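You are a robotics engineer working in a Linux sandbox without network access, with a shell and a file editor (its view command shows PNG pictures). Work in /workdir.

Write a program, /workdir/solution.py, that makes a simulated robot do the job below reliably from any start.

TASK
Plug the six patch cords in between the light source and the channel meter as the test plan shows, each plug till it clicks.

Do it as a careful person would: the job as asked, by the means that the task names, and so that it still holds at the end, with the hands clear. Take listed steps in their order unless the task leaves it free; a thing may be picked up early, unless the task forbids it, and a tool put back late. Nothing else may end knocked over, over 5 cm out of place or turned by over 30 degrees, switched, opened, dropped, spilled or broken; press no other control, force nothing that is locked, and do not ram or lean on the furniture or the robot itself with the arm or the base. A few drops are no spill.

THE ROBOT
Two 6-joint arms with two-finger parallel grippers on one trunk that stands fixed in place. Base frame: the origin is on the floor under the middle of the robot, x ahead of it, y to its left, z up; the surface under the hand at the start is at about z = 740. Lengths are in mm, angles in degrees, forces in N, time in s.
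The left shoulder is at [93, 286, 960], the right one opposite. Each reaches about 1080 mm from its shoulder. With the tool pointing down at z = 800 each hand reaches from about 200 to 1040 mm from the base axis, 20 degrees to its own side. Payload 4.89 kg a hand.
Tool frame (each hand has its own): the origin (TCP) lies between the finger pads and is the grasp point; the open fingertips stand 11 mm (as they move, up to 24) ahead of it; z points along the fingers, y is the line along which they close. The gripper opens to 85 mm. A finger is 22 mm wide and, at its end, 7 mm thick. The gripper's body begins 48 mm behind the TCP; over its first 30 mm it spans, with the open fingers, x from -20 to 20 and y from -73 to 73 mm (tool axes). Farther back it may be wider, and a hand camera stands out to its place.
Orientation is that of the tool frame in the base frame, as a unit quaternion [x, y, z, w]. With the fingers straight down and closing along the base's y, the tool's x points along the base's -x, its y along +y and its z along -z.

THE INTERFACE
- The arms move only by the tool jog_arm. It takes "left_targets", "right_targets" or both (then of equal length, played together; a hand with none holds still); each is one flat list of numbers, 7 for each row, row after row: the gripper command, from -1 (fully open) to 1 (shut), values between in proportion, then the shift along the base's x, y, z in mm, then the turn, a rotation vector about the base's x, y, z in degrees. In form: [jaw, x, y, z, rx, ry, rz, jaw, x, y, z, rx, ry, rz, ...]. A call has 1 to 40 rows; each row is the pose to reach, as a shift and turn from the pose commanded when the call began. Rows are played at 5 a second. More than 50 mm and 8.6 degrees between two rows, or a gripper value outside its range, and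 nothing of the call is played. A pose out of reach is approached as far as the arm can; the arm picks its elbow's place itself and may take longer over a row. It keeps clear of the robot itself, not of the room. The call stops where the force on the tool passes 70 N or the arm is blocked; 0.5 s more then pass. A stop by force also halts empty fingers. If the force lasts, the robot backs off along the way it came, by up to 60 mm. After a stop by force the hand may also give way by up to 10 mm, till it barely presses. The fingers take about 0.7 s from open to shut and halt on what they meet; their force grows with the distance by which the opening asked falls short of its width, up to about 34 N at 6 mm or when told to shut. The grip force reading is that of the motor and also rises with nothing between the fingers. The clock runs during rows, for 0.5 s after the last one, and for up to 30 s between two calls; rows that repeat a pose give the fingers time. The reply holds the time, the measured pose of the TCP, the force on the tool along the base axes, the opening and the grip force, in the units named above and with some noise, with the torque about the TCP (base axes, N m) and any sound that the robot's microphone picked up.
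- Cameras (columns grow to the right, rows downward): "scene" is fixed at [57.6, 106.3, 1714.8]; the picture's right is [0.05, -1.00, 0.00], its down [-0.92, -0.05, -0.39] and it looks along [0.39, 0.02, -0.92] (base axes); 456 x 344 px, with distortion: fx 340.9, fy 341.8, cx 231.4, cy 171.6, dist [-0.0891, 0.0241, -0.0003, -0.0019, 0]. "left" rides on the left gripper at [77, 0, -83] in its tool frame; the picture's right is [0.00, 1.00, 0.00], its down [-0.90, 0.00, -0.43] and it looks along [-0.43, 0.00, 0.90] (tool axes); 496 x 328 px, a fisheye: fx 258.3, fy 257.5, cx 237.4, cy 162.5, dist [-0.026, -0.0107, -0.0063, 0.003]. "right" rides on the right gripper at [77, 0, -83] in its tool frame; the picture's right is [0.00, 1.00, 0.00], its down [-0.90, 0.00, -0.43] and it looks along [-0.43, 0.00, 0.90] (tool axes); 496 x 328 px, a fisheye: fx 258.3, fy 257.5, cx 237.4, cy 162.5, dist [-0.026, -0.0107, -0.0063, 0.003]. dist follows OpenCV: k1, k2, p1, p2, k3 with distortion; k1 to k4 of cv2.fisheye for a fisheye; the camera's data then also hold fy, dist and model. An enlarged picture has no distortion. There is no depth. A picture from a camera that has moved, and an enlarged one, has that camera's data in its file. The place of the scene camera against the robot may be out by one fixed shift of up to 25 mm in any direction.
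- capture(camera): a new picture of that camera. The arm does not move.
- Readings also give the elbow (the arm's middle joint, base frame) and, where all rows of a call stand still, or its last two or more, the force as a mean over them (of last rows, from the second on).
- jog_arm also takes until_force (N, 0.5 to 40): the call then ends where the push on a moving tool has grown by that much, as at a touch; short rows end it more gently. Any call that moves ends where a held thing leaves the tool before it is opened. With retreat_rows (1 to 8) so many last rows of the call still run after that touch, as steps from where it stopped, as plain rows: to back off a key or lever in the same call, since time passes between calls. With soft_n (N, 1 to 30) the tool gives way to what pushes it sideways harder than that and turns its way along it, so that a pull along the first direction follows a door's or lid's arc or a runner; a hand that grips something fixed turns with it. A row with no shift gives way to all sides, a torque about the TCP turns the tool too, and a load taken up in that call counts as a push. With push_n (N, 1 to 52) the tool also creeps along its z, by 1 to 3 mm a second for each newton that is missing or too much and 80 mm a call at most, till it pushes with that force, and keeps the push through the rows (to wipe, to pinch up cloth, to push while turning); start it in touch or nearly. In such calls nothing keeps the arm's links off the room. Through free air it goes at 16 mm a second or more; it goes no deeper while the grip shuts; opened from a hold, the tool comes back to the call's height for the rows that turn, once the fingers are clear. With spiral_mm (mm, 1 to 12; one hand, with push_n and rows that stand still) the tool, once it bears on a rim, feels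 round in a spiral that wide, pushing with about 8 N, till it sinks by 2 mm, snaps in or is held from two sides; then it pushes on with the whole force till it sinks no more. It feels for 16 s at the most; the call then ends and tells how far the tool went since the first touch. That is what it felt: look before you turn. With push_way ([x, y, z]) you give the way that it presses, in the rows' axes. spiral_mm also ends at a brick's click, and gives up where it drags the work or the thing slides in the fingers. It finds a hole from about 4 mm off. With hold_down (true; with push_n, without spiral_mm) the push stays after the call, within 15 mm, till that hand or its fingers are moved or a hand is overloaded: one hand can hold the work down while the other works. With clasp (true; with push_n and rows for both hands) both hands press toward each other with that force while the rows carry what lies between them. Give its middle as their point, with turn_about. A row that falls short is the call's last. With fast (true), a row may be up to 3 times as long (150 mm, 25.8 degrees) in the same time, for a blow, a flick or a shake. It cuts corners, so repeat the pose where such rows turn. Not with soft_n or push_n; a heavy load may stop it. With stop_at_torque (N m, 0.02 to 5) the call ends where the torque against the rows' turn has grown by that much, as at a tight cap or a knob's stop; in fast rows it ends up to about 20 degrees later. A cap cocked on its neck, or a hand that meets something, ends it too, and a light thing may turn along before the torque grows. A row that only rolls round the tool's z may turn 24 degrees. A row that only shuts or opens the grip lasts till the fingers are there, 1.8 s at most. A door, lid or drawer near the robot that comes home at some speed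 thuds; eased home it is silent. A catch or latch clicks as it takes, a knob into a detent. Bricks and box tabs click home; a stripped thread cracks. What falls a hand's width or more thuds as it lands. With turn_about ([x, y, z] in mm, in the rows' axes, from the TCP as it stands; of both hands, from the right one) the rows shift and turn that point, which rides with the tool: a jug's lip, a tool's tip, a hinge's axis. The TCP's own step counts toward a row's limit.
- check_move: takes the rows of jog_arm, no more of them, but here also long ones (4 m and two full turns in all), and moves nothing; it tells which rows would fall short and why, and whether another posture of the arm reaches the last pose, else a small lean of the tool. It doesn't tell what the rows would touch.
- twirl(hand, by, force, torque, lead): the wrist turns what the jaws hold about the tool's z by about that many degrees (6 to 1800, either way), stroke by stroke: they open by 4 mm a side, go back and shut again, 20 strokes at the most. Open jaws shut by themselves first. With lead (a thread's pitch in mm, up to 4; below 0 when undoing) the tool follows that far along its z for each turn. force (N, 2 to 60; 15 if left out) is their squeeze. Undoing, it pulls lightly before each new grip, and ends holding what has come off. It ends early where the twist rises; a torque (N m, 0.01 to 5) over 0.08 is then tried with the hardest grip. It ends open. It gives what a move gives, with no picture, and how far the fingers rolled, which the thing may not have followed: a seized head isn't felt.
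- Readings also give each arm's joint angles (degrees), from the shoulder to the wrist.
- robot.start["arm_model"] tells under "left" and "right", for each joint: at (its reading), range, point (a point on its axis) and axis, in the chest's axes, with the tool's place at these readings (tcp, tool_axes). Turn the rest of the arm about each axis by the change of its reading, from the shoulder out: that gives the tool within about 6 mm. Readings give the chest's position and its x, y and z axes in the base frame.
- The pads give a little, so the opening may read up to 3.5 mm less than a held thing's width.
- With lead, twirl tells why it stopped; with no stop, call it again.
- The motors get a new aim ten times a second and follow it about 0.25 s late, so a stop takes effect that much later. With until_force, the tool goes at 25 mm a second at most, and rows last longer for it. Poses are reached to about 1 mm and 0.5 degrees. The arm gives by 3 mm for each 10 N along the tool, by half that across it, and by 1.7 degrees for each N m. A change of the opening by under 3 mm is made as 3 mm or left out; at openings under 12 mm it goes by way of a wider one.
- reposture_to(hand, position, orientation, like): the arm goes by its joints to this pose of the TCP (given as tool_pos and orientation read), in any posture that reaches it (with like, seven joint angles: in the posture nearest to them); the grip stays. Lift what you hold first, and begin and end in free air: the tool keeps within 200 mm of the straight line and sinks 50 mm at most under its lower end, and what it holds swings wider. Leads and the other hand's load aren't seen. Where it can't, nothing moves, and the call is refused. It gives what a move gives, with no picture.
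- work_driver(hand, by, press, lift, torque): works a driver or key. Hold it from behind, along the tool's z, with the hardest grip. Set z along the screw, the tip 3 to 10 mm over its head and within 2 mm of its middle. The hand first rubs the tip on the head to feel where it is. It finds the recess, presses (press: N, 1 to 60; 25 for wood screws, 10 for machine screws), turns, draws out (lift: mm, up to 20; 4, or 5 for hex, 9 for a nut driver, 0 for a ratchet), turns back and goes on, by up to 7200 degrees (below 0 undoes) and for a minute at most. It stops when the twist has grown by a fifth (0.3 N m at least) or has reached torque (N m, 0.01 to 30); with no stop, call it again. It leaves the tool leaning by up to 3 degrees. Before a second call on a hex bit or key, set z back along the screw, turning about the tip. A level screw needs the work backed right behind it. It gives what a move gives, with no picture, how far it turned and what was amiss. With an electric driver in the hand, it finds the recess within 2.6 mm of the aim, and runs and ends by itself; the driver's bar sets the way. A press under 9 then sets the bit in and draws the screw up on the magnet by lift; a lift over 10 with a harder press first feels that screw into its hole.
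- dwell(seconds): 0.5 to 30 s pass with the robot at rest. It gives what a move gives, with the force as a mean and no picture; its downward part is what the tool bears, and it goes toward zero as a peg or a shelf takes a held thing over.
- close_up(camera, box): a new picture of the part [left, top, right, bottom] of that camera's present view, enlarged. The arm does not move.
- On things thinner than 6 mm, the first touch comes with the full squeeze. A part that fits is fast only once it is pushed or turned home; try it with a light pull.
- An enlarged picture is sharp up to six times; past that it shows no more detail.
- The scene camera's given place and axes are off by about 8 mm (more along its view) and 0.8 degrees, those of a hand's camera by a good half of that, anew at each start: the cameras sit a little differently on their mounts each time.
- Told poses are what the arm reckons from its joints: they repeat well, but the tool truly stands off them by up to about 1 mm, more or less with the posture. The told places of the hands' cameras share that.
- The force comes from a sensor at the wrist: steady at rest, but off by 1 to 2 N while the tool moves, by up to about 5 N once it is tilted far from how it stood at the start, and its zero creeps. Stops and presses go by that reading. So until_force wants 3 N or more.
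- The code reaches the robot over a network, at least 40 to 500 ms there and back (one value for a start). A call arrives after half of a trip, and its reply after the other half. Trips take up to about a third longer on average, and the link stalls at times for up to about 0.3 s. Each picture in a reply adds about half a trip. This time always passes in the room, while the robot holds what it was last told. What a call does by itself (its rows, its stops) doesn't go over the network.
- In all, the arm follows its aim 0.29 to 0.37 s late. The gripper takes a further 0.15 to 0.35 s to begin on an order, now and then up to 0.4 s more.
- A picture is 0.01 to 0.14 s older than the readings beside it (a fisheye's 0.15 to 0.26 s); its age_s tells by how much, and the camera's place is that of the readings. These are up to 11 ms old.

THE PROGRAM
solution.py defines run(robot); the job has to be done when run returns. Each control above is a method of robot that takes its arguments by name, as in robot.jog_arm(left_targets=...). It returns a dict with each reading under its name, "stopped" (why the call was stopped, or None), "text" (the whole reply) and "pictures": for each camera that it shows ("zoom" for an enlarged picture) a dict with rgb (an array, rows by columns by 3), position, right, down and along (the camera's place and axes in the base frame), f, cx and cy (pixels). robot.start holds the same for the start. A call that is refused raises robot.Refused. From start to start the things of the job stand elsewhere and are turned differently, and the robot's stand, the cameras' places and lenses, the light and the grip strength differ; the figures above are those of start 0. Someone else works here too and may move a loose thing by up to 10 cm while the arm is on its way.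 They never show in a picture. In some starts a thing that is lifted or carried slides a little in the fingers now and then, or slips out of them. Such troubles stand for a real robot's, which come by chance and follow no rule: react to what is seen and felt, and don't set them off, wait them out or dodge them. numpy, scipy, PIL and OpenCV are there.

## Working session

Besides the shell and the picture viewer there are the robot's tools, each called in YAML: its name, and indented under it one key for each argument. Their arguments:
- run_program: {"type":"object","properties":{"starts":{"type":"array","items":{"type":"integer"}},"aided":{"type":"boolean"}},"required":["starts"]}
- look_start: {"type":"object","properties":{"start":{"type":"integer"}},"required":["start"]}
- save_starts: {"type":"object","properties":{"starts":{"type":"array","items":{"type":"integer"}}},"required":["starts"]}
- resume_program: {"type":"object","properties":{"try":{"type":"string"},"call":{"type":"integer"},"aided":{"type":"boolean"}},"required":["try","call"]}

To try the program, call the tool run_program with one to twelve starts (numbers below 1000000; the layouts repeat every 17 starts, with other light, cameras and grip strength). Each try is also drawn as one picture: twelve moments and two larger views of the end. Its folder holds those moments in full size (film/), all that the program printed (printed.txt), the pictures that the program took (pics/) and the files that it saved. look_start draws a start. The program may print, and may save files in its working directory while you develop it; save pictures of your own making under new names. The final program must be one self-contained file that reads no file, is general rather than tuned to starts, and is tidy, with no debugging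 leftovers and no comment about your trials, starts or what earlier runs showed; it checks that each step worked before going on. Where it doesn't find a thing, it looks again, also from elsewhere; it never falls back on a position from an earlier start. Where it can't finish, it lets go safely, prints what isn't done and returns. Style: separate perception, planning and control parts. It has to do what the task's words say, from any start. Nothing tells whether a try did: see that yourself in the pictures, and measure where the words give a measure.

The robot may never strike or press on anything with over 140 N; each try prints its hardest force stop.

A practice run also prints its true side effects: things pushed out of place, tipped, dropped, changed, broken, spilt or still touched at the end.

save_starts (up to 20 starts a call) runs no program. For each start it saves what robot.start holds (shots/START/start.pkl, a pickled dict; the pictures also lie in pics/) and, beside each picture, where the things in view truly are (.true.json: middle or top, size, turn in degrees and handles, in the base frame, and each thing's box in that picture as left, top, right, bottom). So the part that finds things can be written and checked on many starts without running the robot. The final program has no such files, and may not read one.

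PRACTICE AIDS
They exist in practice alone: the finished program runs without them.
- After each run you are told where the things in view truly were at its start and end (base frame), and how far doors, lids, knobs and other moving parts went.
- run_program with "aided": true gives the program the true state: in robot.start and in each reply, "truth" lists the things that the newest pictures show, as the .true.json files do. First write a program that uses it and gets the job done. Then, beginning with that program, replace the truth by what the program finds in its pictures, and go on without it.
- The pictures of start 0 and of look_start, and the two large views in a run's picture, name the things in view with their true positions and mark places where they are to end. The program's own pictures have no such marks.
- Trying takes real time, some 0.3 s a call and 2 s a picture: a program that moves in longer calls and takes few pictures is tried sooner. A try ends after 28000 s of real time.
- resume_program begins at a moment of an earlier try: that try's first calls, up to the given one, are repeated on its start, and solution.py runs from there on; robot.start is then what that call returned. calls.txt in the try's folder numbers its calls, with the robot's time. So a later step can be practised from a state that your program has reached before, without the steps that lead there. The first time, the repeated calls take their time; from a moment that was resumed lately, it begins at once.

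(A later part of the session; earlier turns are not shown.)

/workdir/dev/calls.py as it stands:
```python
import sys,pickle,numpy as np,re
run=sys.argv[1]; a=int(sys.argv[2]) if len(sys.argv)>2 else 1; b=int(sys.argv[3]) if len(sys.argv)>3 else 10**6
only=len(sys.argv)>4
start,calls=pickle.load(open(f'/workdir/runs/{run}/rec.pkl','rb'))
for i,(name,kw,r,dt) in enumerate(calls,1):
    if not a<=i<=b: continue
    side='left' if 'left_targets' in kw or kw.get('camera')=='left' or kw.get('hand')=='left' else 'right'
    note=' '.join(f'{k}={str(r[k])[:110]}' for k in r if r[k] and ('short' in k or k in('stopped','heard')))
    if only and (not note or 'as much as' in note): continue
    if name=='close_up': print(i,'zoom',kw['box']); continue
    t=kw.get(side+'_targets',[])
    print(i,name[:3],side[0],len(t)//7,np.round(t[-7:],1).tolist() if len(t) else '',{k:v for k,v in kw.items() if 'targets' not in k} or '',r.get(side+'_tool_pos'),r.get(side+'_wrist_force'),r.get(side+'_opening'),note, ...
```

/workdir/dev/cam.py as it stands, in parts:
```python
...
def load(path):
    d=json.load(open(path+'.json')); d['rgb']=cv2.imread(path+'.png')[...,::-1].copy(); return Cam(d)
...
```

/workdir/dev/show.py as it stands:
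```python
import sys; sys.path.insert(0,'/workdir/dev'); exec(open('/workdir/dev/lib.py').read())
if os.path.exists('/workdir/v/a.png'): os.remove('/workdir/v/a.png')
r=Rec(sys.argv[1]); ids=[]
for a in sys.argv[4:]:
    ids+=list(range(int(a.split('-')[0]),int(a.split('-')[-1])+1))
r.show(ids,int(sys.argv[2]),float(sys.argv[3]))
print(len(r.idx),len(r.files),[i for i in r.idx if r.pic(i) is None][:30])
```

View /workdir/runs/017_start49/film.png

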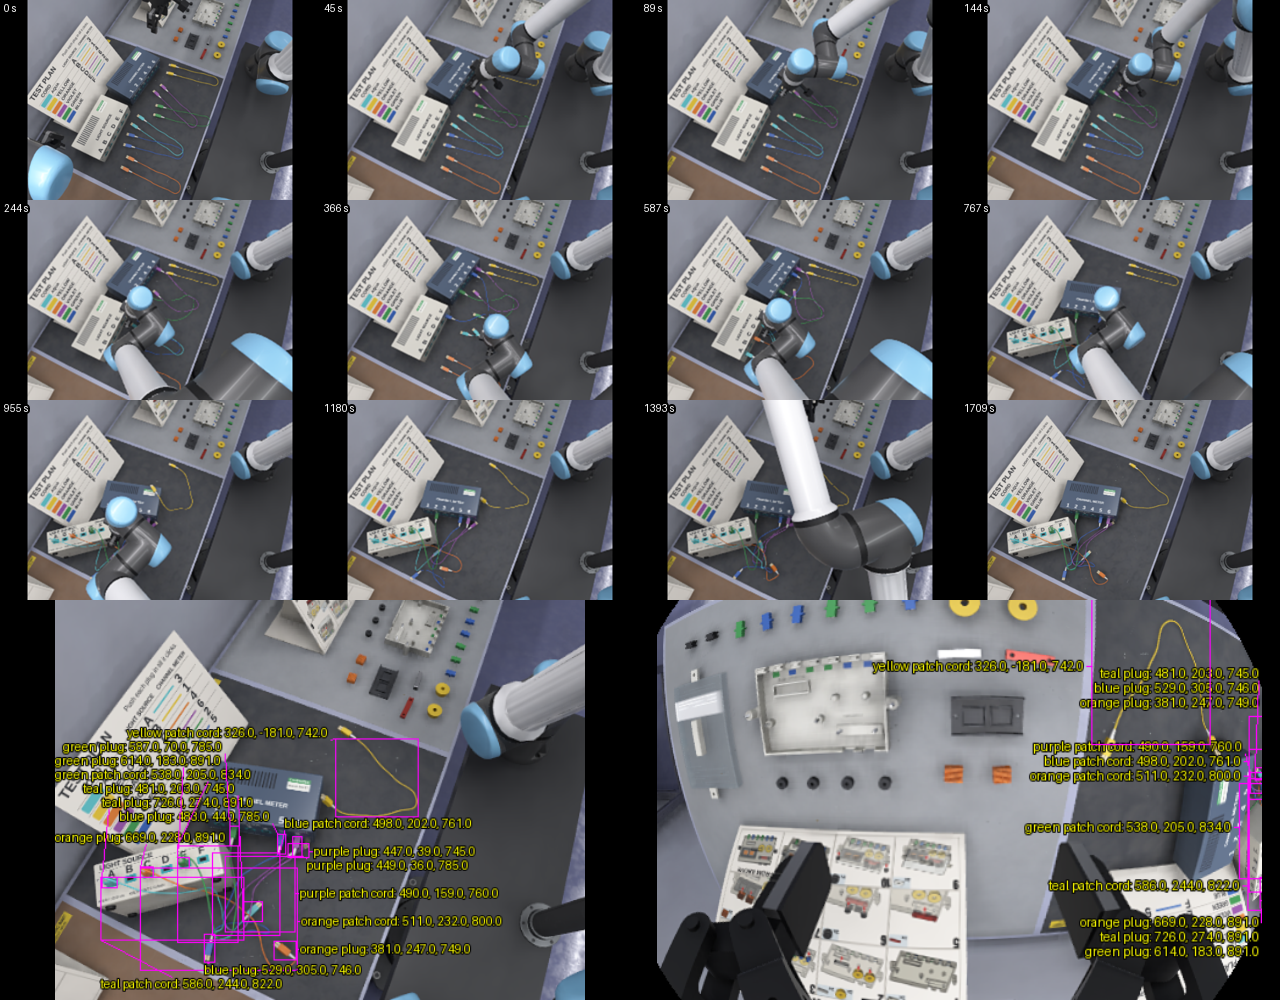

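```bash
cd /workdir && python3 dev/show.py 017_start49 3 0.6 252 254 261 263 265 272 274 276 287 289 | tail -1; python3 - <<'E'
from PIL import Image
print(Image.open('/workdir/v/a.png').size)
E
```

```text
203 203 []
(894, 1192)
```

View /workdir/v/a.png

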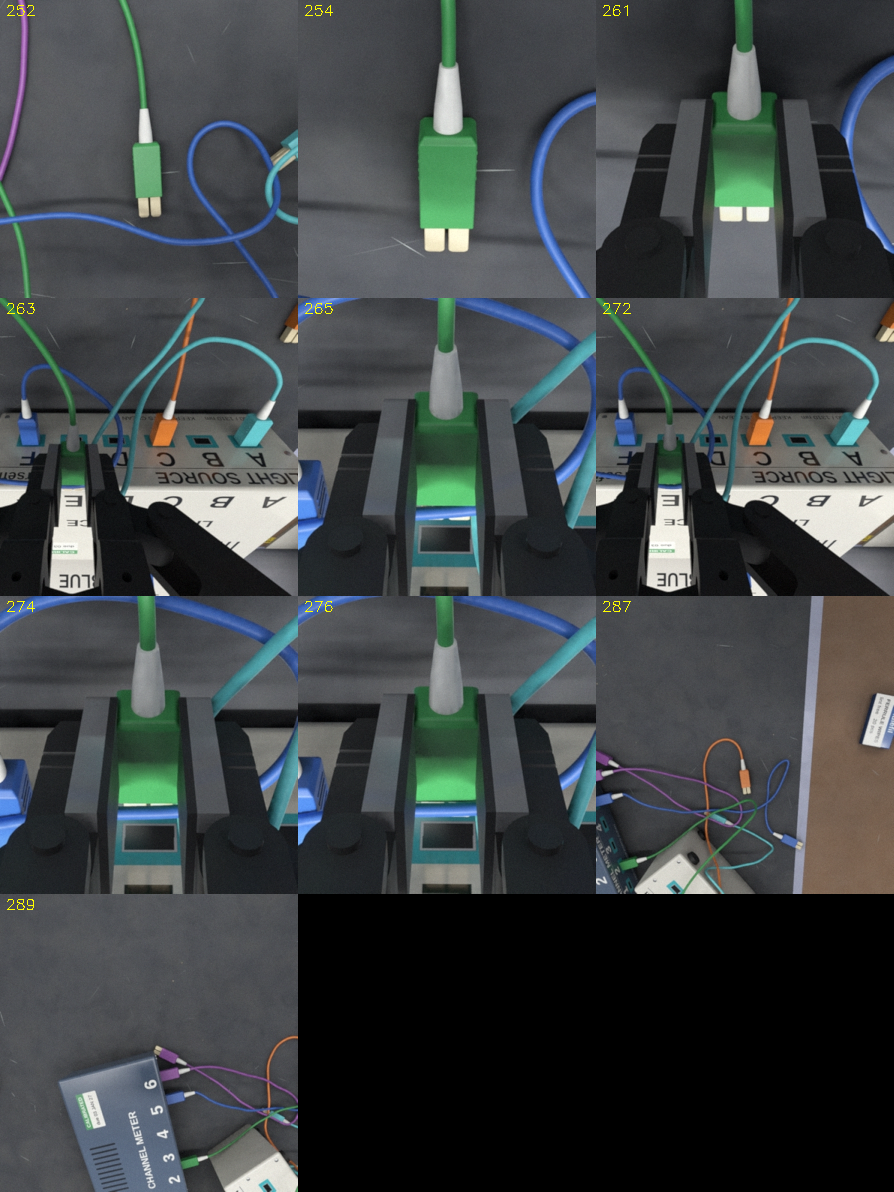

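```bash
cd /workdir && grep -H -E "hooked|shed|held back" runs/01[5-7]*/log.txt | cut -c1-150; cat > dev/t30.py <<'E'
import sys,pickle,glob,numpy as np
for d in sorted(glob.glob('/workdir/runs/01[67]_*')):
    start,calls=pickle.load(open(d+'/rec.pkl','rb'))
    out=[]
    for i,(name,kw,r,dt) in enumerate(calls):
        if name=='jog_arm' and kw.get('until_force')==10.0:
            side='left' if 'left_targets' in kw else 'right'
            f=lambda r: np.array(r.get(side+'_mean force',r[side+'_wrist_force']))
            idle=f(calls[i-1][2]); end=f(calls[i+1][2])
            out.append(f"{i+2}:{np.linalg.norm(end-idle):.1f}")
    print(d[-11:],' '.join(out))
E
python3 dev/t30.py
```

```text
runs/016_start41/log.txt: 257 held back [480.70 -91.70 862.50] [-0.20 -3.00 -0.50] 
runs/016_start41/log.txt: 258 shed
runs/016_start41/log.txt: 265 held back [469.90 -93.00 870.30] [0.70 -3.80 -1.20] 
runs/016_start41/log.txt: 266 shed
runs/017_start13/log.txt: 182 hooked [387.20 126.80 883.60] [2.21 2.93 -2.01]
runs/017_start13/log.txt: 184 hooked [405.10 151.10 939.40] [1.21 1.43 -2.01]
runs/017_start43/log.txt:  52 hooked [384.70 257.90 774.20] [-0.44 -0.20 -0.69]
runs/017_start43/log.txt:  54 hooked [384.70 257.90 774.30] [-0.34 -0.10 -0.19]
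runs/017_start43/log.txt:  56 hooked [384.70 257.90 774.30] [-0.24 -0.40 -0.59]
runs/017_start43/log.txt:  58 hooked [378.20 247.80 786.10] [-1.24 -0.10 0.51]
runs/017_start43/log.txt:  77 hooked [378.30 247.80 787.00] [0.07 0.44 -0.09]
runs/017_start43/log.txt:  79 hooked [378.30 247.80 787.00] [-0.03 0.44 -0.09]
runs/017_start43/log.txt:  81 hooked [378.30 247.80 787.00] [0.07 0.34 0.11]
runs/017_start43/log.txt:  83 hooked [378.30 247.80 787.00] [0.07 0.24 0.21]
runs/017_start44/log.txt:  52 hooked [394.10 286.90 774.40] [-0.75 -0.27 -1.06]
runs/017_start44/log.txt:  54 hooked [394.00 286.90 774.30] [0.15 -0.07 -0.96]
runs/017_start49/log.txt: 266 held back [479.20 85.30 860.80] [-0.20 -0.80 -0.50] 
runs/017_start49/log.txt: 267 shed
runs/017_start49/log.txt: 410 held back [475.20 -41.00 858.50] [1.00 1.00 1.00] 
runs/017_start49/log.txt: 411 shed
runs/017_start49/log.txt: 574 held back [469.30 -88.30 861.20] [0.30 1.10 -1.00] pop
runs/017_start49/log.txt: 575 shed
runs/017_start49/log.txt: 644 held back [468.70 -98.90 861.60] [2.00 3.90 0.70] 
runs/017_start49/log.txt: 645 shed
runs/017_start49/log.txt: 682 held back [469.80 -98.10 860.40] [1.50 3.80 -0.80] pop
runs/017_start49/log.txt: 683 shed
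016_start13 62:1.0 120:0.8 151:0.9 181:1.0 212:0.6 244:0.7 286:0.9 317:0.7 347:0.2 373:0.8 405:0.9
016_start22 62:0.4 93:1.5 123:1.6 153:1.1 182:0.7 211:0.6 250:0.4 281:0.4 317:0.8 351:1.3 382:1.8 415:1.4
016_start35 62:0.7 92:0.5 123:1.3 153:1.0 181:0.4 209:0.5 240:1.4 277:1.2 335:0.6 368:0.4 398:0.9 429:0.8
016_start37 62:0.6 104:0.7 135:0.7 163:0.5 194:1.0 225:0.5 261:0.7 296:1.1 328:0.9 361:1.4 392:1.3 427:0.4
016_start38 64:0.7 95:0.9 125:0.9 153:2.1 184:1.5 214:0.1 245:1.2 275:0.4 305:1.4 336:1.4 374:1.0 405:1.2
016_start40 62:0.4 103:1.2 133:0.8 163:0.7 194:0.8 224:0.4 255:0.2 285:0.5 313:0.5 344:0.8 374:1.1 405:1.1
016_start41 63:0.5 93:1.4 123:0.8 155:1.0 187:0.7 234:1.4 274:0.9 295:0.9 312:2.1 347:1.1 381:1.3 415:0.9 448:0.7 504:0.8 535:1.3 573:0.3
016_start42 64:0.6 97:0.4 125:0.5 153:0.9 185:1.0 218:1.5 248:0.5 284:0.4 314:0.6 346:1.3 377:1.2 406:0.6
017_start13 66:0.5 100:0.9 133:0.7 166:0.9 182:4.2 218:1.5 258:1.1 274:1.7 290:1.0 322:1.1 356:0.7 393:2.7 425:1.2 459:1.6 475:1.6 505:0.3 536:1.7
017_start34 68:0.2 99:0.2 130:1.0 163:0.6 202:0.7 233:0.6 270:1.1 304:0.3 336:1.6 367:0.6 401:0.3 433:0.5
017_start35 66:0.4 97:0.6 130:0.4 162:1.5 194:0.8 230:1.3 261:0.4 292:1.2 323:0.8 353:1.0 387:0.8 419:0.4
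017_start41 66:0.4 99:0.7 130:0.7 168:0.7 200:0.5 232:0.4 265:0.6 300:1.4 332:0.5 364:0.7 401:0.7 435:0.9
017_start43 52:0.8 77:0.5 122:0.4 147:1.1 184:0.9 220:1.5 249:0.9 281:1.1 311:0.7 347:0.9 381:0.4 413:0.8 450:1.5 483:1.3 517:0.8
017_start44 52:1.3 87:0.8 120:1.2 142:1.0 207:1.4 238:1.1 269:1.4 300:1.1 332:0.4 369:0.7 402:1.4 434:0.9 466:0.3 499:1.2
017_start49 68:0.2 99:1.3 133:1.6 165:0.6 181:1.2 212:2.0 243:0.8 285:3.5 303:12.7 325:14.7 346:0.9 364:16.1 384:1.1 420:0.2 438:0.8 455:0.5 477:0.7 491:0.3 514:13.3 531:1.7 550:0.5 586:1.0 606:1.7 624:0.9 656:0.8 694:0.7
017_start50 66:0.5 100:0.7 129:1.1 160:1.5 191:0.5 223:1.1 255:2.0 286:0.9 327:0.6 363:0.6 399:1.1 431:0.6
```

```bash
cd /workdir && cat src/b_view.py; sed -n 1,228p src/d_plugs.py
```

```text
# ----------------------------------------------------------------------------------------------
# Perception: pictures
# ----------------------------------------------------------------------------------------------
def ramp(value, low, high):
    return np.clip((value - low) / (high - low), 0.0, 1.0)


class View:
    """A picture with its camera. `mount` is the camera's true pose in the pose that is told."""

    def __init__(self, picture, mount=IDENTITY):
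        self.picture = picture
        axes = np.array([picture["right"], picture["down"], picture["along"]], float).T
        self.told = Pose(np.array(picture["position"], float), Rotation.from_matrix(axes).as_matrix())
        self.pose = self.told @ mount
        self.size = np.array(picture["rgb"].shape[1::-1])
        self.focal = np.array([picture["f"], picture.get("fy", picture["f"])], float)
        self.centre = np.array([picture["cx"], picture["cy"]], float)
        self.colours = {}

    def pixels(self, local):
        """Pixels of points that are given in the camera's axes."""
        if self.picture.get("model") == "fisheye":
            radius = np.hypot(local[..., 0], local[..., 1]) + 1e-9
            angle = np.arctan2(radius, local[..., 2])
            bent = angle * np.polyval([*np.asarray(self.picture["dist"])[3::-1], 1.0], angle ** 2)
            return local[..., :2] * (bent / radius)[..., None] * self.focal + self.centre
        return local[..., :2] / np.maximum(local[..., 2:], 1e-3) * self.focal + self.centre

    def project(self, points):
        return self.pixels(self.pose.inverse(points))

    def on_level(self, pixels, z):
        """Where the rays of an enlarged picture's pixels meet the height z."""
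        flat = (np.asarray(pixels, float) - self.centre) / self.focal
        rays = np.concatenate([flat, np.ones_like(flat[..., :1])], -1) @ self.pose.R.T
        return self.pose.p + rays * (z - self.pose.p[2]) / rays[..., 2:]

    def shows(self, pixels, margin=0):
        return np.all((pixels >= margin) & (pixels <= self.size - 1 - margin), axis=-1)

    def clear_of(self, solids, margin=0):
        """A layer that is 0 where the convex solids (given by their corners) are seen, and 1 elsewhere."""
        mask = np.ones(self.size[::-1], np.uint8)
        for solid in solids:
            if np.all(self.pose.inverse(solid)[:, 2] > 20):
                cv2.fillConvexPoly(mask, cv2.convexHull(np.rint(self.project(solid)).astype(np.int32)), 0)
        return cv2.erode(mask, np.ones((2 * margin + 1, 2 * margin + 1), np.uint8)).astype(np.float32)

    def mm_per_pixel(self, point):
        return self.pose.inverse(point)[..., 2] / self.focal[0]

    @staticmethod
    def read(layer, pixels, outside=0.0):
        return ndimage.map_coordinates(layer, [pixels[..., 1], pixels[..., 0]], order=1, cval=outside)

    def sample(self, layer, points, outside=0.0):
        return self.read(layer, self.project(points), outside)

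    @cached_property
    def raw(self):
        return cv2.GaussianBlur(np.asarray(self.picture["rgb"], np.float32) / 255, (0, 0), 0.8)

    @cached_property
    def rgb(self):
        """The picture without its camera's colour cast. What is clipped stays the brightest."""
        gains = self.picture.get("gains", np.ones(3))
        return (self.raw * (gains + (gains.max() - gains) * ramp(self.raw, 0.95, 0.99))).astype(np.float32)

    def gains_from_mat(self):
        """The factors that undo the colour cast, from a picture that shows mostly the mat."""
        gains = MAT_TONE * np.median(self.raw[..., 1:2] / np.maximum(self.raw, 0.02), axis=(0, 1))
        return np.clip(gains / gains.mean(), 0.75, 1.3)

    @cached_property
    def hsv(self):
        return np.moveaxis(cv2.cvtColor(self.rgb, cv2.COLOR_RGB2HSV), -1, 0)

    @cached_property
    def grey(self):
        return self.rgb.mean(axis=2)

    @cached_property
    def whiteness(self):
        return self.rgb.min(axis=2)

    @cached_property
    def pale(self):
        """Rises from the bench to a plug's white and cream parts."""
        return (self.whiteness + self.rgb[..., :2].min(axis=2)) / 2

    @cached_property
    def light(self):
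        """How surely each pixel is white or cream, from 0 to 1."""
        bench = np.percentile(self.pale, 35)
        return ramp(self.pale, bench + 0.08, bench + 0.25) * ramp(self.hsv[1], 0.45, 0.32)

    @cached_property
    def teal(self):
        return self.rgb[..., 1] - self.rgb[..., 0]

    @cached_property
    def bezel(self):
        hue, saturation, _ = self.hsv
        return ramp(np.abs(hue - HUES["aqua"]), 24, 12) * ramp(saturation, 0.15, 0.4)

    def tint(self, name):
        """The saturation of all that has roughly a cord's hue, in light and shade alike."""
        if ("tint", name) not in self.colours:
            hue, _, value = self.hsv
            near = ramp(np.abs(wrap(hue - HUES[name])), 55, 40)
            self.colours["tint", name] = near * (value - self.whiteness) / (value + 0.08)
        return self.colours["tint", name]

    def colour(self, name):
        """How surely each pixel has a cord's colour, from 0 to 1."""
        if name not in self.colours:
            hue, saturation, value = self.hsv
            least = {"orange": 0.35, "yellow": 0.3, "green": 0.18, "blue": 0.3}.get(name, 0.2)
            # Gloss lowers the saturation but leaves the chroma.
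            strength = np.maximum(ramp(saturation, least, least + 0.11), ramp(saturation * value, 0.23, 0.3))
            if name in ("orange", "yellow"):
                # Where red is clipped, both drift toward green.
                hue, border = wrap(hue), 38 + 5 * ramp(self.raw[..., 0], 0.95, 0.99)
                near = (ramp(hue, 0, 10) * ramp(hue - border, 2, -2) if name == "orange"
                        else ramp(hue, 80, 66) * ramp(hue - border, -2, 2))
            else:
                width = {"green": 30, "aqua": 20, "blue": 20, "violet": 35}[name]
                near = ramp(np.abs(hue - HUES[name]), width, width - 8)
            self.colours[name] = near * strength * ramp(value, 0.1, 0.2)
        return self.colours[name]


@dataclass
class Edges:
    """Edge points seen in one view: each model point belongs on the line through `pixels` across `normals`."""
    view: View
    points: np.ndarray
    pixels: np.ndarray
    normals: np.ndarray
    mm_per_pixel: np.ndarray
    sought: int

    def misfit(self, pose, mount=None):
        camera = self.view.pose if mount is None else self.view.told @ mount
        seen = self.view.pixels((camera.inverse @ pose)(self.points))
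        return np.sum((seen - self.pixels) * self.normals, axis=1) * self.mm_per_pixel


def find_edges(view, layer, pose, points, along, outward, reach, contrast):
    """Look from model edge points, across the edge, for the steepest fall of a layer toward the outside."""
    at = view.project(pose(points))
    tangent = view.project(pose(points + 0.1 * along)) - at
    normals = tangent[:, ::-1] * [1, -1] / (np.linalg.norm(tangent, axis=1, keepdims=True) + 1e-9)
    normals *= np.sign(np.sum((view.project(pose(points + 0.1 * outward)) - at) * normals, axis=1))[:, None]
    scale = view.mm_per_pixel(pose(points))
    if not len(points):
        return Edges(view, points, at, normals, scale, 0)
    count = int(np.ceil(2 * max(reach / np.median(scale), 1.5))) + 3
    steps = np.arange(-count, count + 1) * 0.5
    lines = at[:, None] + steps[:, None] * normals[:, None]
    side = normals[:, None, ::-1] * [1, -1]
    profile = sum(view.read(layer, lines + k * side, np.nan) for k in (-1.5, 0, 1.5)) / 3
    fall = np.nan_to_num(profile[:, :-4] - profile[:, 4:])
    best = 1 + np.argmax(fall[:, 1:-1], axis=1)
    before, peak, after = (fall[np.arange(len(fall)), best + k] for k in (-1, 0, 1))
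    good = (peak > contrast) & (peak >= before) & (peak >= after) & view.shows(at, 3)
    offset = steps[best + 2] + 0.25 * (before - after) / np.minimum(before - 2 * peak + after, -1e-6)
    return Edges(view, points[good], (at + offset[:, None] * normals)[good], normals[good], scale[good], len(points))


def fit_pose(pose, edges, slack, softness, pivot=(0, 0, 0)):
    """Move a pose onto the edges. `slack` is how far each of its six coordinates may be off (0: fixed)."""
    slack = np.asarray(slack, float)
    free = slack > 0

    def moved(values):
        step = np.zeros(6)
        step[free] = values
        return pose.nudged(step[:3], step[3:], pivot)

    def residuals(values):
        trial = moved(values)
        misfit = np.concatenate([e.misfit(trial) for e in edges])
        return np.concatenate([damped(misfit / softness), values / slack[free]])

    return moved(least_squares(residuals, np.zeros(free.sum()), max_nfev=30).x)


def damped(residuals):
    """Residuals whose squares follow the Cauchy loss, so that stray edges count little."""
    return np.sign(residuals) * np.sqrt(np.log1p(residuals ** 2))


def agreement(edges, pose):
    """The share of the edge points sought that were found where the pose has them."""
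    found = sum(np.sum(np.abs(e.misfit(pose)) < np.maximum(0.3, 0.8 * e.mm_per_pixel)) for e in edges)
    return float(found / max(sum(e.sought for e in edges), 1))


# ----------------------------------------------------------------------------------------------
# Perception: plugs
# ----------------------------------------------------------------------------------------------
def slab(xs, half):
    return grid(xs, [-half[0], half[0]], [-half[1], half[1]])


def hoop(x, radius):
    angles = np.linspace(0, 2 * np.pi, 16, endpoint=False)
    return np.stack([np.full(16, x), radius * np.cos(angles), radius * np.sin(angles)], axis=1)


BODY = np.vstack([slab([0, 1.8 - BODY_LENGTH], BODY_HALF), slab([-BODY_LENGTH], (5.5, 4.2))])
TIPS = np.vstack([slab([0, TIP_LENGTH - 1.4], TIP_HALF), slab([TIP_LENGTH], (4.8, 1.6))])
BOOT = np.vstack([hoop(-BODY_LENGTH, 3.5), hoop(-31.0, 3.3), hoop(BOOT_END, 2.05)])


@dataclass(eq=False)
class Plug:
    colour: str
    pose: Pose
    score: float
    cluttered: bool = False

    @property
    def middle(self):
        return self.pose(PLUG_MIDDLE)

    @property
    def roll(self):
        """How far it is turned about its axis from lying flat, be it on one broad face or the other."""
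        return float((np.degrees(np.arctan2(self.pose.R[2, 1], self.pose.R[2, 2])) + 90) % 180 - 90)

    @property
    def on_edge(self):
        return abs(self.roll) > 55.0

    @property
    def lies_flat(self):
        return abs(self.middle[2] - RESTING_Z) < 1.3 and abs(self.pose.pitch) < 3.0 and abs(self.roll) < 10.0


def silhouette(view, pose, part):
    """Points on the outline of a convex part as the view sees it, with the directions along and out of it."""
    corners = part[cv2.convexHull(view.project(pose(part)).astype(np.float32), returnPoints=False).ravel()]
    points, along = [], []
    for a, b in zip(corners, np.roll(corners, -1, axis=0)):
        length = np.linalg.norm(b - a)
        count = max(1, int(length / 1.2))
        points += [a + (b - a) * (k + 0.5) / count for k in range(count)]
        along += [(b - a) / length] * count
    points = np.array(points)
    return points, np.array(along), points - part.mean(axis=0)


def plug_edges(view, colour, pose, reach, held):
    """The plug's outline in a view. A held plug is mirrored in the pads, so its sides are left out."""
    points, along, outward = silhouette(view, pose, BODY)
    sure = np.abs(along[:, 1]) > (0.9 if held else -1.0)
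    edges = [find_edges(view, view.tint(colour), pose, points[sure], along[sure], outward[sure], reach, 0.06)]
    off_body = view.clear_of([pose(BODY)], 3)
    for part in (TIPS, BOOT):
        points, along, outward = silhouette(view, pose, part)
        sure = view.sample(off_body, pose(points)) > 0.99
        edges.append(find_edges(view, view.pale, pose, points[sure], along[sure], outward[sure], reach, 0.05))
    return edges


def refine_plug(views, colour, pose, slack, held=False, reaches=(2.5, 1.2, 0.6)):
    """Fit a plug's pose to its outline; returns it with the share of the outline that agrees."""
    for reach in reaches:
        edges = [e for view in views for e in plug_edges(view, colour, pose, reach, held)]
        pose = fit_pose(pose, edges, slack, reach / 4, PLUG_MIDDLE)
    return pose, agreement(edges, pose)


def best_fit(views, colour, guesses, slack, held=False):
    return max((refine_plug(views, colour, guess, slack, held) for guess in guesses), key=lambda fit: fit[1])


def fit_held(view, colour, guess):
    """The pose of a plug between the pads, where it can slide and pitch."""
    slack = [2, 0.5, 2, 0, 6, 0]
    fit = refine_plug([view], colour, guess, slack, held=True)
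    if fit[1] > 0.6:
        return fit
    guesses = [guess.nudged([x, 0, z], [0, pitch, 0], PLUG_MIDDLE) for x, z, pitch in grid([-4, 0, 4], [-3, 0, 3], [-12, 0, 12])]
    return best_fit([view], colour, guesses, slack, held=True)


def plug_scores(view, colour, places):
    """How much a plug of that colour seems to lie at each (x, y, yaw) of its middle."""
    def mean(layer, xs, ys):
        return view.sample(layer, placed(grid(xs, ys) - PLUG_MIDDLE[:2], places, RESTING_Z)).mean(axis=1)

    own, light = view.colour(colour), view.light
    body = mean(own, [-24, -17, -10, -3], [-4, 0, 4]) - mean(own, [-23, -13, -3], [-12, 12]) - mean(own, [5], [-4, 4])
    tips = mean(light, [5, 8], [-4, -2, 2, 4]) - mean(light, [15], [-3, 3])
    boot = mean(light, [-32, -36, -40], [0]) - mean(light, [-33, -39], [-5.5, 5.5])
    cord_ahead = mean(own, [17, 21], span(-7, 7, 2)) - mean(own, [-49, -53], span(-7, 7, 2))
    return 0.5 * body + 0.25 * tips + 0.25 * boot - np.clip(1.5 * cord_ahead, 0.0, 0.2)


def find_plugs(view, colour, shown):
    """The plugs of one colour that lie on the bench, in the part of the view that `shown` marks."""
    scale = view.mm_per_pixel(view.on_level(view.size / 2, BENCH_Z))
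    own = (view.colour(colour) * shown).astype(np.float32)
    density, around = (cv2.GaussianBlur(own, (0, 0), width / scale) for width in (3.5, 10.0))
    blobs = density - around
    peaks = np.argwhere((density > 0.5) & (blobs > 0.2) & (blobs == ndimage.maximum_filter(blobs, int(16 / scale))))
    plugs = []
    for row, column in sorted(peaks, key=lambda peak: -blobs[tuple(peak)])[:10]:
        best = np.append(view.on_level([column, row], RESTING_Z)[:2], 0.0)
        for shifts, turns in ((span(-12.5, 12.5, 2.5), np.arange(-180, 180, 10)), (span(-2.4, 2.4, 0.8), span(-8, 8, 2))):
            places = best + grid(shifts, shifts, turns)
            scores = plug_scores(view, colour, places)
            best = places[scores >= scores.max() - 0.01]
            best = best[np.argmin(np.linalg.norm(best - best.mean(axis=0), axis=1))]
        pose = level_pose(*best[:2], RESTING_Z, best[2]).nudged(-PLUG_MIDDLE)
        plugs.append(Plug(colour, pose, float(scores.max())))
    return distinct(plugs)


def distinct(plugs):
    """The plugs, best first, without second sightings."""
    kept = []
    for plug in sorted(plugs, key=lambda plug: -plug.score):
        if all(plug.colour != k.colour or np.linalg.norm(plug.middle - k.middle) > 11.0 for k in kept):
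            kept.append(plug)
    return kept


def measure_lying(above, behind, plug):
    """A plug's exact pose from two views; its score is the agreement. Its cord may hold it rolled or tail up."""
    def fitted(attitudes):
        guesses = [plug.pose.nudged([0, 0, rise], [0, dip, 0], PLUG_MIDDLE).nudged(twist=[roll, 0, 0])
                   for rise, dip, roll in attitudes]
        return Plug(plug.colour, *best_fit([above, behind], plug.colour, guesses, [3, 3, 3, 15, 10, 10]))

    found = fitted([(0, 0, 0)])
    if found.score < 0.7 or not found.lies_flat:
        found = fitted([(0, 0, 0), (3, 0, 0), (6, 0, 0)]
                       + [(abs(dip) / 3.2 + rise, dip, roll) for dip in (-10, 0, 11, 22)
                          for roll, rise in ((0, 0), (30, 2.6), (-30, 2.6), (60, 3.1), (-60, 3.1), (90, 1.5))])
    if found.lies_flat:
        level = level_pose(*found.pose.p[:2], RESTING_Z, found.pose.yaw)
        found.pose = refine_plug([behind], plug.colour, level, [1, 1, 0, 0, 0, 2], reaches=(1.2, 0.6))[0]
    return found


def measure_gap(view, colour, seat):
    """How far a plug stands out of its seat, or None where no plug of that colour is in it."""
    guesses = [seat.nudged([-gap, 0, 0]) for gap in (0.0, 3.5, 7.0, 10.0)]
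    pose, share = best_fit([view], colour, guesses, [3, 1, 0, 0, 0, 1])
    top = view.sample(view.tint(colour), pose(grid(span(-23, -3, 4), [-4, 0, 4], [BODY_HALF[1]])))
    dbg("gap", colour, (seat.inverse @ pose).p, share, np.mean(top > 0.15))  #DBG
    return -(seat.inverse @ pose).p[0] if share > 0.35 and np.mean(top > 0.15) > 0.5 else None


def clutter_layer(view, plug, shown, margin):
    """Where cords and other plugs are seen, leaving out the plug itself and the root of its cord."""
    own = [plug.pose(BODY), plug.pose(slab([BOOT_END - 30, BOOT_END], (6, 3)))]
    outside = view.clear_of(own, int(np.ceil(margin / view.mm_per_pixel(plug.middle))))
    layer = np.max([view.colour(name) * (outside if name == plug.colour else 1) for name in HUES], axis=0)
    return cv2.morphologyEx((layer * shown).astype(np.float32), cv2.MORPH_OPEN,
                            np.ones((max(2, int(1.3 / view.mm_per_pixel(plug.middle))),) * 2, np.uint8))


def cord_over(view, colour, pose):
    """Whether a cord of another colour hides a part of a plug's body or tips."""
    top = pose(np.vstack([grid(span(-25, 0, 1), span(-5, 5, 1), [BODY_HALF[1]]), grid(span(3, 8, 1), span(-4, 4, 1), [TIP_HALF[1]])]))
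    others = [name for name in HUES if abs(wrap(HUES[name] - HUES[colour])) > 40]
    return bool(np.mean(np.max([view.sample(view.colour(name), top) for name in others], axis=0) > 0.5) > 0.05)


class Chart:
    """The cords' colours over a part of the bench, as seen from above in one or more views."""
    STEP, STRIDE = 1.5, 6.0

    def __init__(self, views, shown, low, high):
        self.low = np.asarray(low, float)
        axes = [np.arange(a, b, self.STEP) for a, b in zip(low, high)]
        self.cells = grid(*axes, [BENCH_Z + 2.0]).reshape(len(axes[0]), len(axes[1]), 3)
        aside = [np.where(view.shows(view.project(self.cells), 2),
                          np.linalg.norm(self.cells - view.pose.p, axis=-1), np.inf) for view in views]
        nearest = np.argmin(aside, axis=0)
        self.layers = {name: np.choose(nearest, [view.sample(view.colour(name) * mask, self.cells)
                                                 for view, mask in zip(views, shown)]) for name in HUES}

    def read(self, layer, points):
        index = (np.asarray(points)[..., :2] - self.low) / self.STEP
        return ndimage.map_coordinates(layer, np.moveaxis(index, -1, 0), order=1)

    def bight(self, colour):
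        """The hindmost point of the longest thin thing of a colour: where its cord turns back."""
        mask = self.layers[colour] > 0.5
        labels, count = ndimage.label(mask & ~ndimage.binary_opening(mask, np.ones((5, 5))), np.ones((3, 3)))
        longest = 1 + np.argmax(np.bincount(labels.ravel(), minlength=2)[1:])
        return self.cells[labels == longest][0, :2] if count else self.low

    def crossings(self, upper, lower):
        """The points at which a cord of one colour lies on a cord of another."""
        cells = self.cells[self.layers[upper] > 0.6]
        reach = np.array([heading(yaw) * length for yaw, length in grid(np.arange(0, 180, 10), [4.5, 7.5])])
        sides = [self.read(self.layers[lower], cells[:, None] + way * reach) for way in (1, -1)]
        return cells[np.minimum(*sides).max(axis=1, initial=0.0) > 0.55]

    def trace_from(self, colour, plug_pose, length):
        return self.trace(colour, [*plug_pose([BOOT_END, 0, 0])[:2], plug_pose.yaw + 180], length)

    def trace(self, colour, start, length):
        """Places (x, y, yaw) a stride apart along a cord, from one on it. It is followed on under other cords."""
        layer = ramp(ndimage.gaussian_filter(self.layers[colour], 1.0), 0.0, 0.6)
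        bends = np.array([0, -6, 6, -14, 14, -26, 26])
        paths = (np.asarray(start, float) + grid([-2, 0, 2], [-2, 0, 2], [0]))[:, None]
        scores = np.zeros(len(paths))
        for _ in range(int(length / self.STRIDE)):
            before, bend = np.repeat(np.arange(len(paths)), len(bends)), np.tile(bends, len(paths))
            places = paths[before, -1] + np.outer(bend, [0, 0, 1])
            places[:, :2] = placed(np.array([[self.STRIDE, 0.0]]), places, 0.0)[:, 0, :2]
            scores = scores[before] + self.read(layer, places) - (bend / 45.0) ** 2
            order = np.argsort(-scores)
            _, firsts = np.unique(np.rint(places[order] / [1.5, 1.5, 10]), axis=0, return_index=True)
            kept = order[np.sort(firsts)[:600]]
            paths, scores = np.concatenate([paths[before[kept]], places[kept, None]], axis=1), scores[kept]
        return paths[0]
```

```bash
cd /workdir && python3 dev/calls.py 017_start43 42 64 | cut -c1-330; python3 dev/calls.py 017_start44 48 60 | cut -c1-330; python3 - <<'E'
import pickle
s,c=pickle.load(open('/workdir/runs/017_start43/rec.pkl','rb'))
print(c[51][1], c[51][2]['text'])
E
```

```text
42 jog r 8 [-1.0, -24.4, -295.1, -79.3, 0.1, -5.8, -0.2]  [420.2, -540.3, 1090.2] [-0.3, 0.3, -0.5] 85.1  3s
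43 che l 3 [-1.0, -36.2, -282.3, -324.5, 0.0, -25.3, 0.0]  None None None  0s
44 jog l 11 [0.6, 108.7, -243.5, -264.5, 0.0, -25.3, 0.0]  [528.3, 295.9, 825.7] [1.0, -0.3, -0.9] 16.3  2s
45 jog l 7 [0.6, -0.4, -0.1, -50.5, -0.2, 0.2, 0.1] {'until_force': 7.0} [527.7, 295.9, 775.3] [0.0, -1.1, -1.1] 16.3  2s
46 jog l 7 [0.6, 0.0, 0.0, -10.0, -0.0, 0.0, 0.0] {'until_force': 4.0} [527.7, 296.0, 766.4] [-0.4, -1.0, -0.7] 16.3 stopped=stopped in row 7 (left hand): the force on the tool changed by as much as was asked; the commanded pose now li 2s
47 jog l 4 [1.0, 0.0, 0.0, 0.6, 0.0, 0.0, 0.0]  [527.7, 296.0, 766.5] [-0.5, -1.3, -0.8] 1.1  3s
48 jog l 21 [1.0, -144.9, -38.8, 12.0, 0.0, 0.0, 0.0] {'until_force': 5.0} [386.1, 258.1, 778.9] [0.8, -0.4, -0.7] 1.1  14s
49 jog l 2 [1.0, 0.0, 0.0, -8.8, 0.0, 0.0, 0.0] {'until_force': 4.0} [385.7, 258.0, 769.9] [0.8, -1.4, -1.1] 1.1  3s
50 jog l 3 [0.5, 0.0, 0.0, 0.0, 0.0, 0.0, 0.0]  [385.7, 258.0, 769.9] [1.0, -1.3, -1.1] 22.0  2s
51 jog l 4 [0.5, -8.5, 0.0, 25.0, 0.0, 0.0, 0.0] {'until_force': 10.0} [385.0, 258.1, 773.4] [0.5, -1.1, -1.6] 22.0  1s
52 jog l 15 [0.5, 0.0, 0.0, 196.6, 0.0, 0.0, 0.0] {'until_force': 5.0} [384.7, 257.9, 774.2] [0.4, -1.3, -2.0] 22.0  1s
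53 jog l 3 [0.5, -13.2, -6.0, -10.0, 0.0, 0.0, 0.0] {'until_force': 7.0} [384.8, 257.9, 774.3] [0.6, -1.6, -1.7] 22.0  1s
54 jog l 15 [0.5, 0.0, 0.0, 195.7, 0.0, 0.0, 0.0] {'until_force': 5.0} [384.7, 257.9, 774.3] [0.5, -1.2, -1.5] 22.0  1s
55 jog l 2 [0.5, -10.2, -3.0, -10.0, 0.0, 0.0, 0.0] {'until_force': 7.0} [384.8, 257.9, 774.3] [0.6, -1.5, -1.6] 22.0  1s
56 jog l 15 [0.5, 0.0, 0.0, 195.7, 0.0, 0.0, 0.0] {'until_force': 5.0} [384.7, 257.9, 774.3] [0.6, -1.5, -1.9] 22.0  1s
57 jog l 3 [0.5, -7.2, -12.0, -10.0, 0.0, 0.0, 0.0] {'until_force': 7.0} [378.3, 247.5, 766.1] [0.1, -1.3, -0.4] 22.0 stopped=stopped in row 3 (left hand): the force on the tool changed by as much as was asked; the commanded pose now li 2s
58 jog l 15 [0.5, 0.0, 0.0, 204.2, 0.0, 0.0, 0.0] {'until_force': 5.0} [378.2, 247.8, 786.1] [-0.4, -1.2, -0.8] 22.0  2s
59 jog l 4 [0.5, -29.9, -2.4, -10.0, 0.0, 0.0, 0.0] {'until_force': 7.0} [378.2, 247.8, 785.9] [-0.6, -0.9, -0.8] 22.0  1s
60 jog l 11 [-1.0, 71.0, 12.6, 377.3, 0.2, 30.2, -0.0]  [378.2, 247.8, 786.0] [-0.7, -1.0, -0.5] 85.1  1s
61 zoom [0, 0, 494, 274]
62 jog l 13 [-1.0, 71.0, -237.4, 377.2, 0.2, 30.2, -0.0]  [378.2, 247.8, 786.0] [-0.8, -1.1, -0.7] 85.1  1s
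63 zoom [0, 0, 315, 326]
64 jog l 17 [-1.0, 71.0, -487.4, 377.2, 0.2, 30.2, -0.0]  [378.2, 247.8, 786.0] [-0.6, -1.3, -0.6] 85.1  1s
48 jog l 21 [1.0, -150.0, 0.0, 12.0, 0.0, 0.0, 0.0] {'until_force': 5.0} [394.9, 286.2, 779.1] [-0.4, 0.4, 0.3] 0.7  17s
49 jog l 2 [1.0, 0.0, 0.0, -8.7, 0.0, 0.0, 0.0] {'until_force': 4.0} [394.7, 286.4, 770.3] [-0.9, 0.4, 1.0] 0.7  2s
50 jog l 3 [0.5, 0.0, 0.0, 0.0, 0.0, 0.0, 0.0]  [394.9, 286.4, 770.3] [-1.0, 0.4, 1.1] 21.8  2s
51 jog l 4 [0.5, -8.4, -1.2, 25.0, 0.0, 0.0, 0.0] {'until_force': 10.0} [394.1, 286.8, 773.3] [-0.7, 0.6, 0.0] 21.8  0s
52 jog l 15 [0.5, 0.0, 0.0, 196.7, 0.0, 0.0, 0.0] {'until_force': 5.0} [394.1, 286.9, 774.4] [-1.5, 0.2, 0.0] 21.8  1s
53 jog l 4 [0.5, -22.5, -8.1, -10.0, 0.0, 0.0, 0.0] {'until_force': 7.0} [394.0, 286.9, 774.3] [-0.8, 0.2, 0.4] 21.8  0s
54 jog l 15 [0.5, 0.0, 0.0, 195.7, 0.0, 0.0, 0.0] {'until_force': 5.0} [394.0, 286.9, 774.3] [-0.6, 0.4, 0.1] 21.8  1s
55 jog l 2 [0.5, 4.5, -2.1, -10.0, 0.0, 0.0, 0.0] {'until_force': 7.0} [397.0, 284.7, 766.2] [-1.0, 0.6, 0.9] 21.8 stopped=stopped in row 2 (left hand): the force on the tool changed by as much as was asked; the commanded pose now li 1s
56 jog l 15 [0.5, 0.0, 0.0, 203.7, 0.0, 0.0, 0.0] {'until_force': 5.0} [396.9, 284.3, 970.1] [-1.2, 0.3, -0.2] 21.8  5s
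57 jog l 6 [-1.0, 64.7, -29.3, 203.5, -2.1, 30.8, -7.7]  [461.8, 254.8, 1173.6] [0.1, 0.4, -0.1] 85.3  1s
58 zoom [140, 7, 332, 198]
59 jog l 7 [-1.0, 0.4, -248.9, -0.1, -0.5, -0.1, 0.1]  [462.4, 6.4, 1173.5] [0.3, 0.7, 0.6] 85.3  2s
60 zoom [144, 6, 336, 197]
{'left_targets': [0.48235294117647054, 0.0, 0.0, 14.042857142857088, 0.0, 0.0, 0.0, 0.48235294117647054, 0.0, 0.0, 28.08571428571429, 0.0, 0.0, 0.0, 0.48235294117647054, 0.0, 0.0, 42.12857142857149, 0.0, 0.0, 0.0, 0.48235294117647054, 0.0, 0.0, 56.17142857142858, 0.0, 0.0, 0.0, 0.48235294117647054, 0.0, 0.0, 70.21428571428567, 0.0, 0.0, 0.0, 0.48235294117647054, 0.0, 0.0, 84.25714285714287, 0.0, 0.0, 0.0, 0.48235294117647054, 0.0, 0.0, 98.30000000000007, 0.0, 0.0, 0.0, 0.48235294117647054, 0.0, 0.0, 112.34285714285716, 0.0, 0.0, 0.0, 0.48235294117647054, 0.0, 0.0, 126.38571428571424, 0.0, 0.0, 0.0, 0.48235294117647054, 0.0, 0.0, 140.42857142857144, 0.0, 0.0, 0.0, 0.48235294117647054, 0.0, 0.0, 154.47142857142865, 0.0, 0.0, 0.0, 0.48235294117647054, 0.0, 0.0, 168.51428571428573, 0.0, 0.0, 0.0, 0.48235294117647054, 0.0, 0.0, 182.55714285714282, 0.0, 0.0, 0.0, 0.48235294117647054, 0.0, 0.0, 196.60000000000002, 0.0, 0.0, 0.0, 0.48235294117647054, 0.0, 0.0, 196.60000000000002, 0.0, 0.0, 0.0], 'until_force': 5.0} time: 92.6
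left_tool_pos: [384.7, 257.9, 774.2]
left_orientation: [0.0, 0.977, -0.002, 0.214]
left_wrist_force: [0.4, -1.3, -2.0]
left_ft_torque: [0.2, -0.04, 0.1]
left_opening: 22.0
left_grip_force: 0.0
left_joint angles: [6.6, 25.7, 0.0, 159.4, 209.7, 92.5, 6.0]
left_elbow: [242.9, 391.9, 1343.0]
left hand out of reach, approached as far as the arm can: row 1 (row 1: the arm would meet the robot's body; short by 13.0 mm and 0.0 degrees)
right_tool_pos: [419.9, -540.0, 1090.5]
right_orientation: [-0.003, 1.0, 0.0, 0.001]
right_wrist_force: [-0.8, 0.5, -0.4]
right_ft_torque: [-0.07, -0.11, -0.01]
right_opening: 85.1
right_grip_force: 0.1
right_joint angles: [-39.2, -18.6, 0.0, 113.1, 94.5, 89.9, -39.4]
right_elbow: [-41.0, -329.2, 1363.0]
left joints allow a turn about the tool's z of: [180.0, 0.0]
chest position: [0.2, -0.1, 959.9]
chest axes: [[1.0, 0.0, 0.0001], [0.0, 1.0, 0.0], [-0.0001, 0.0, 1.0]]
```

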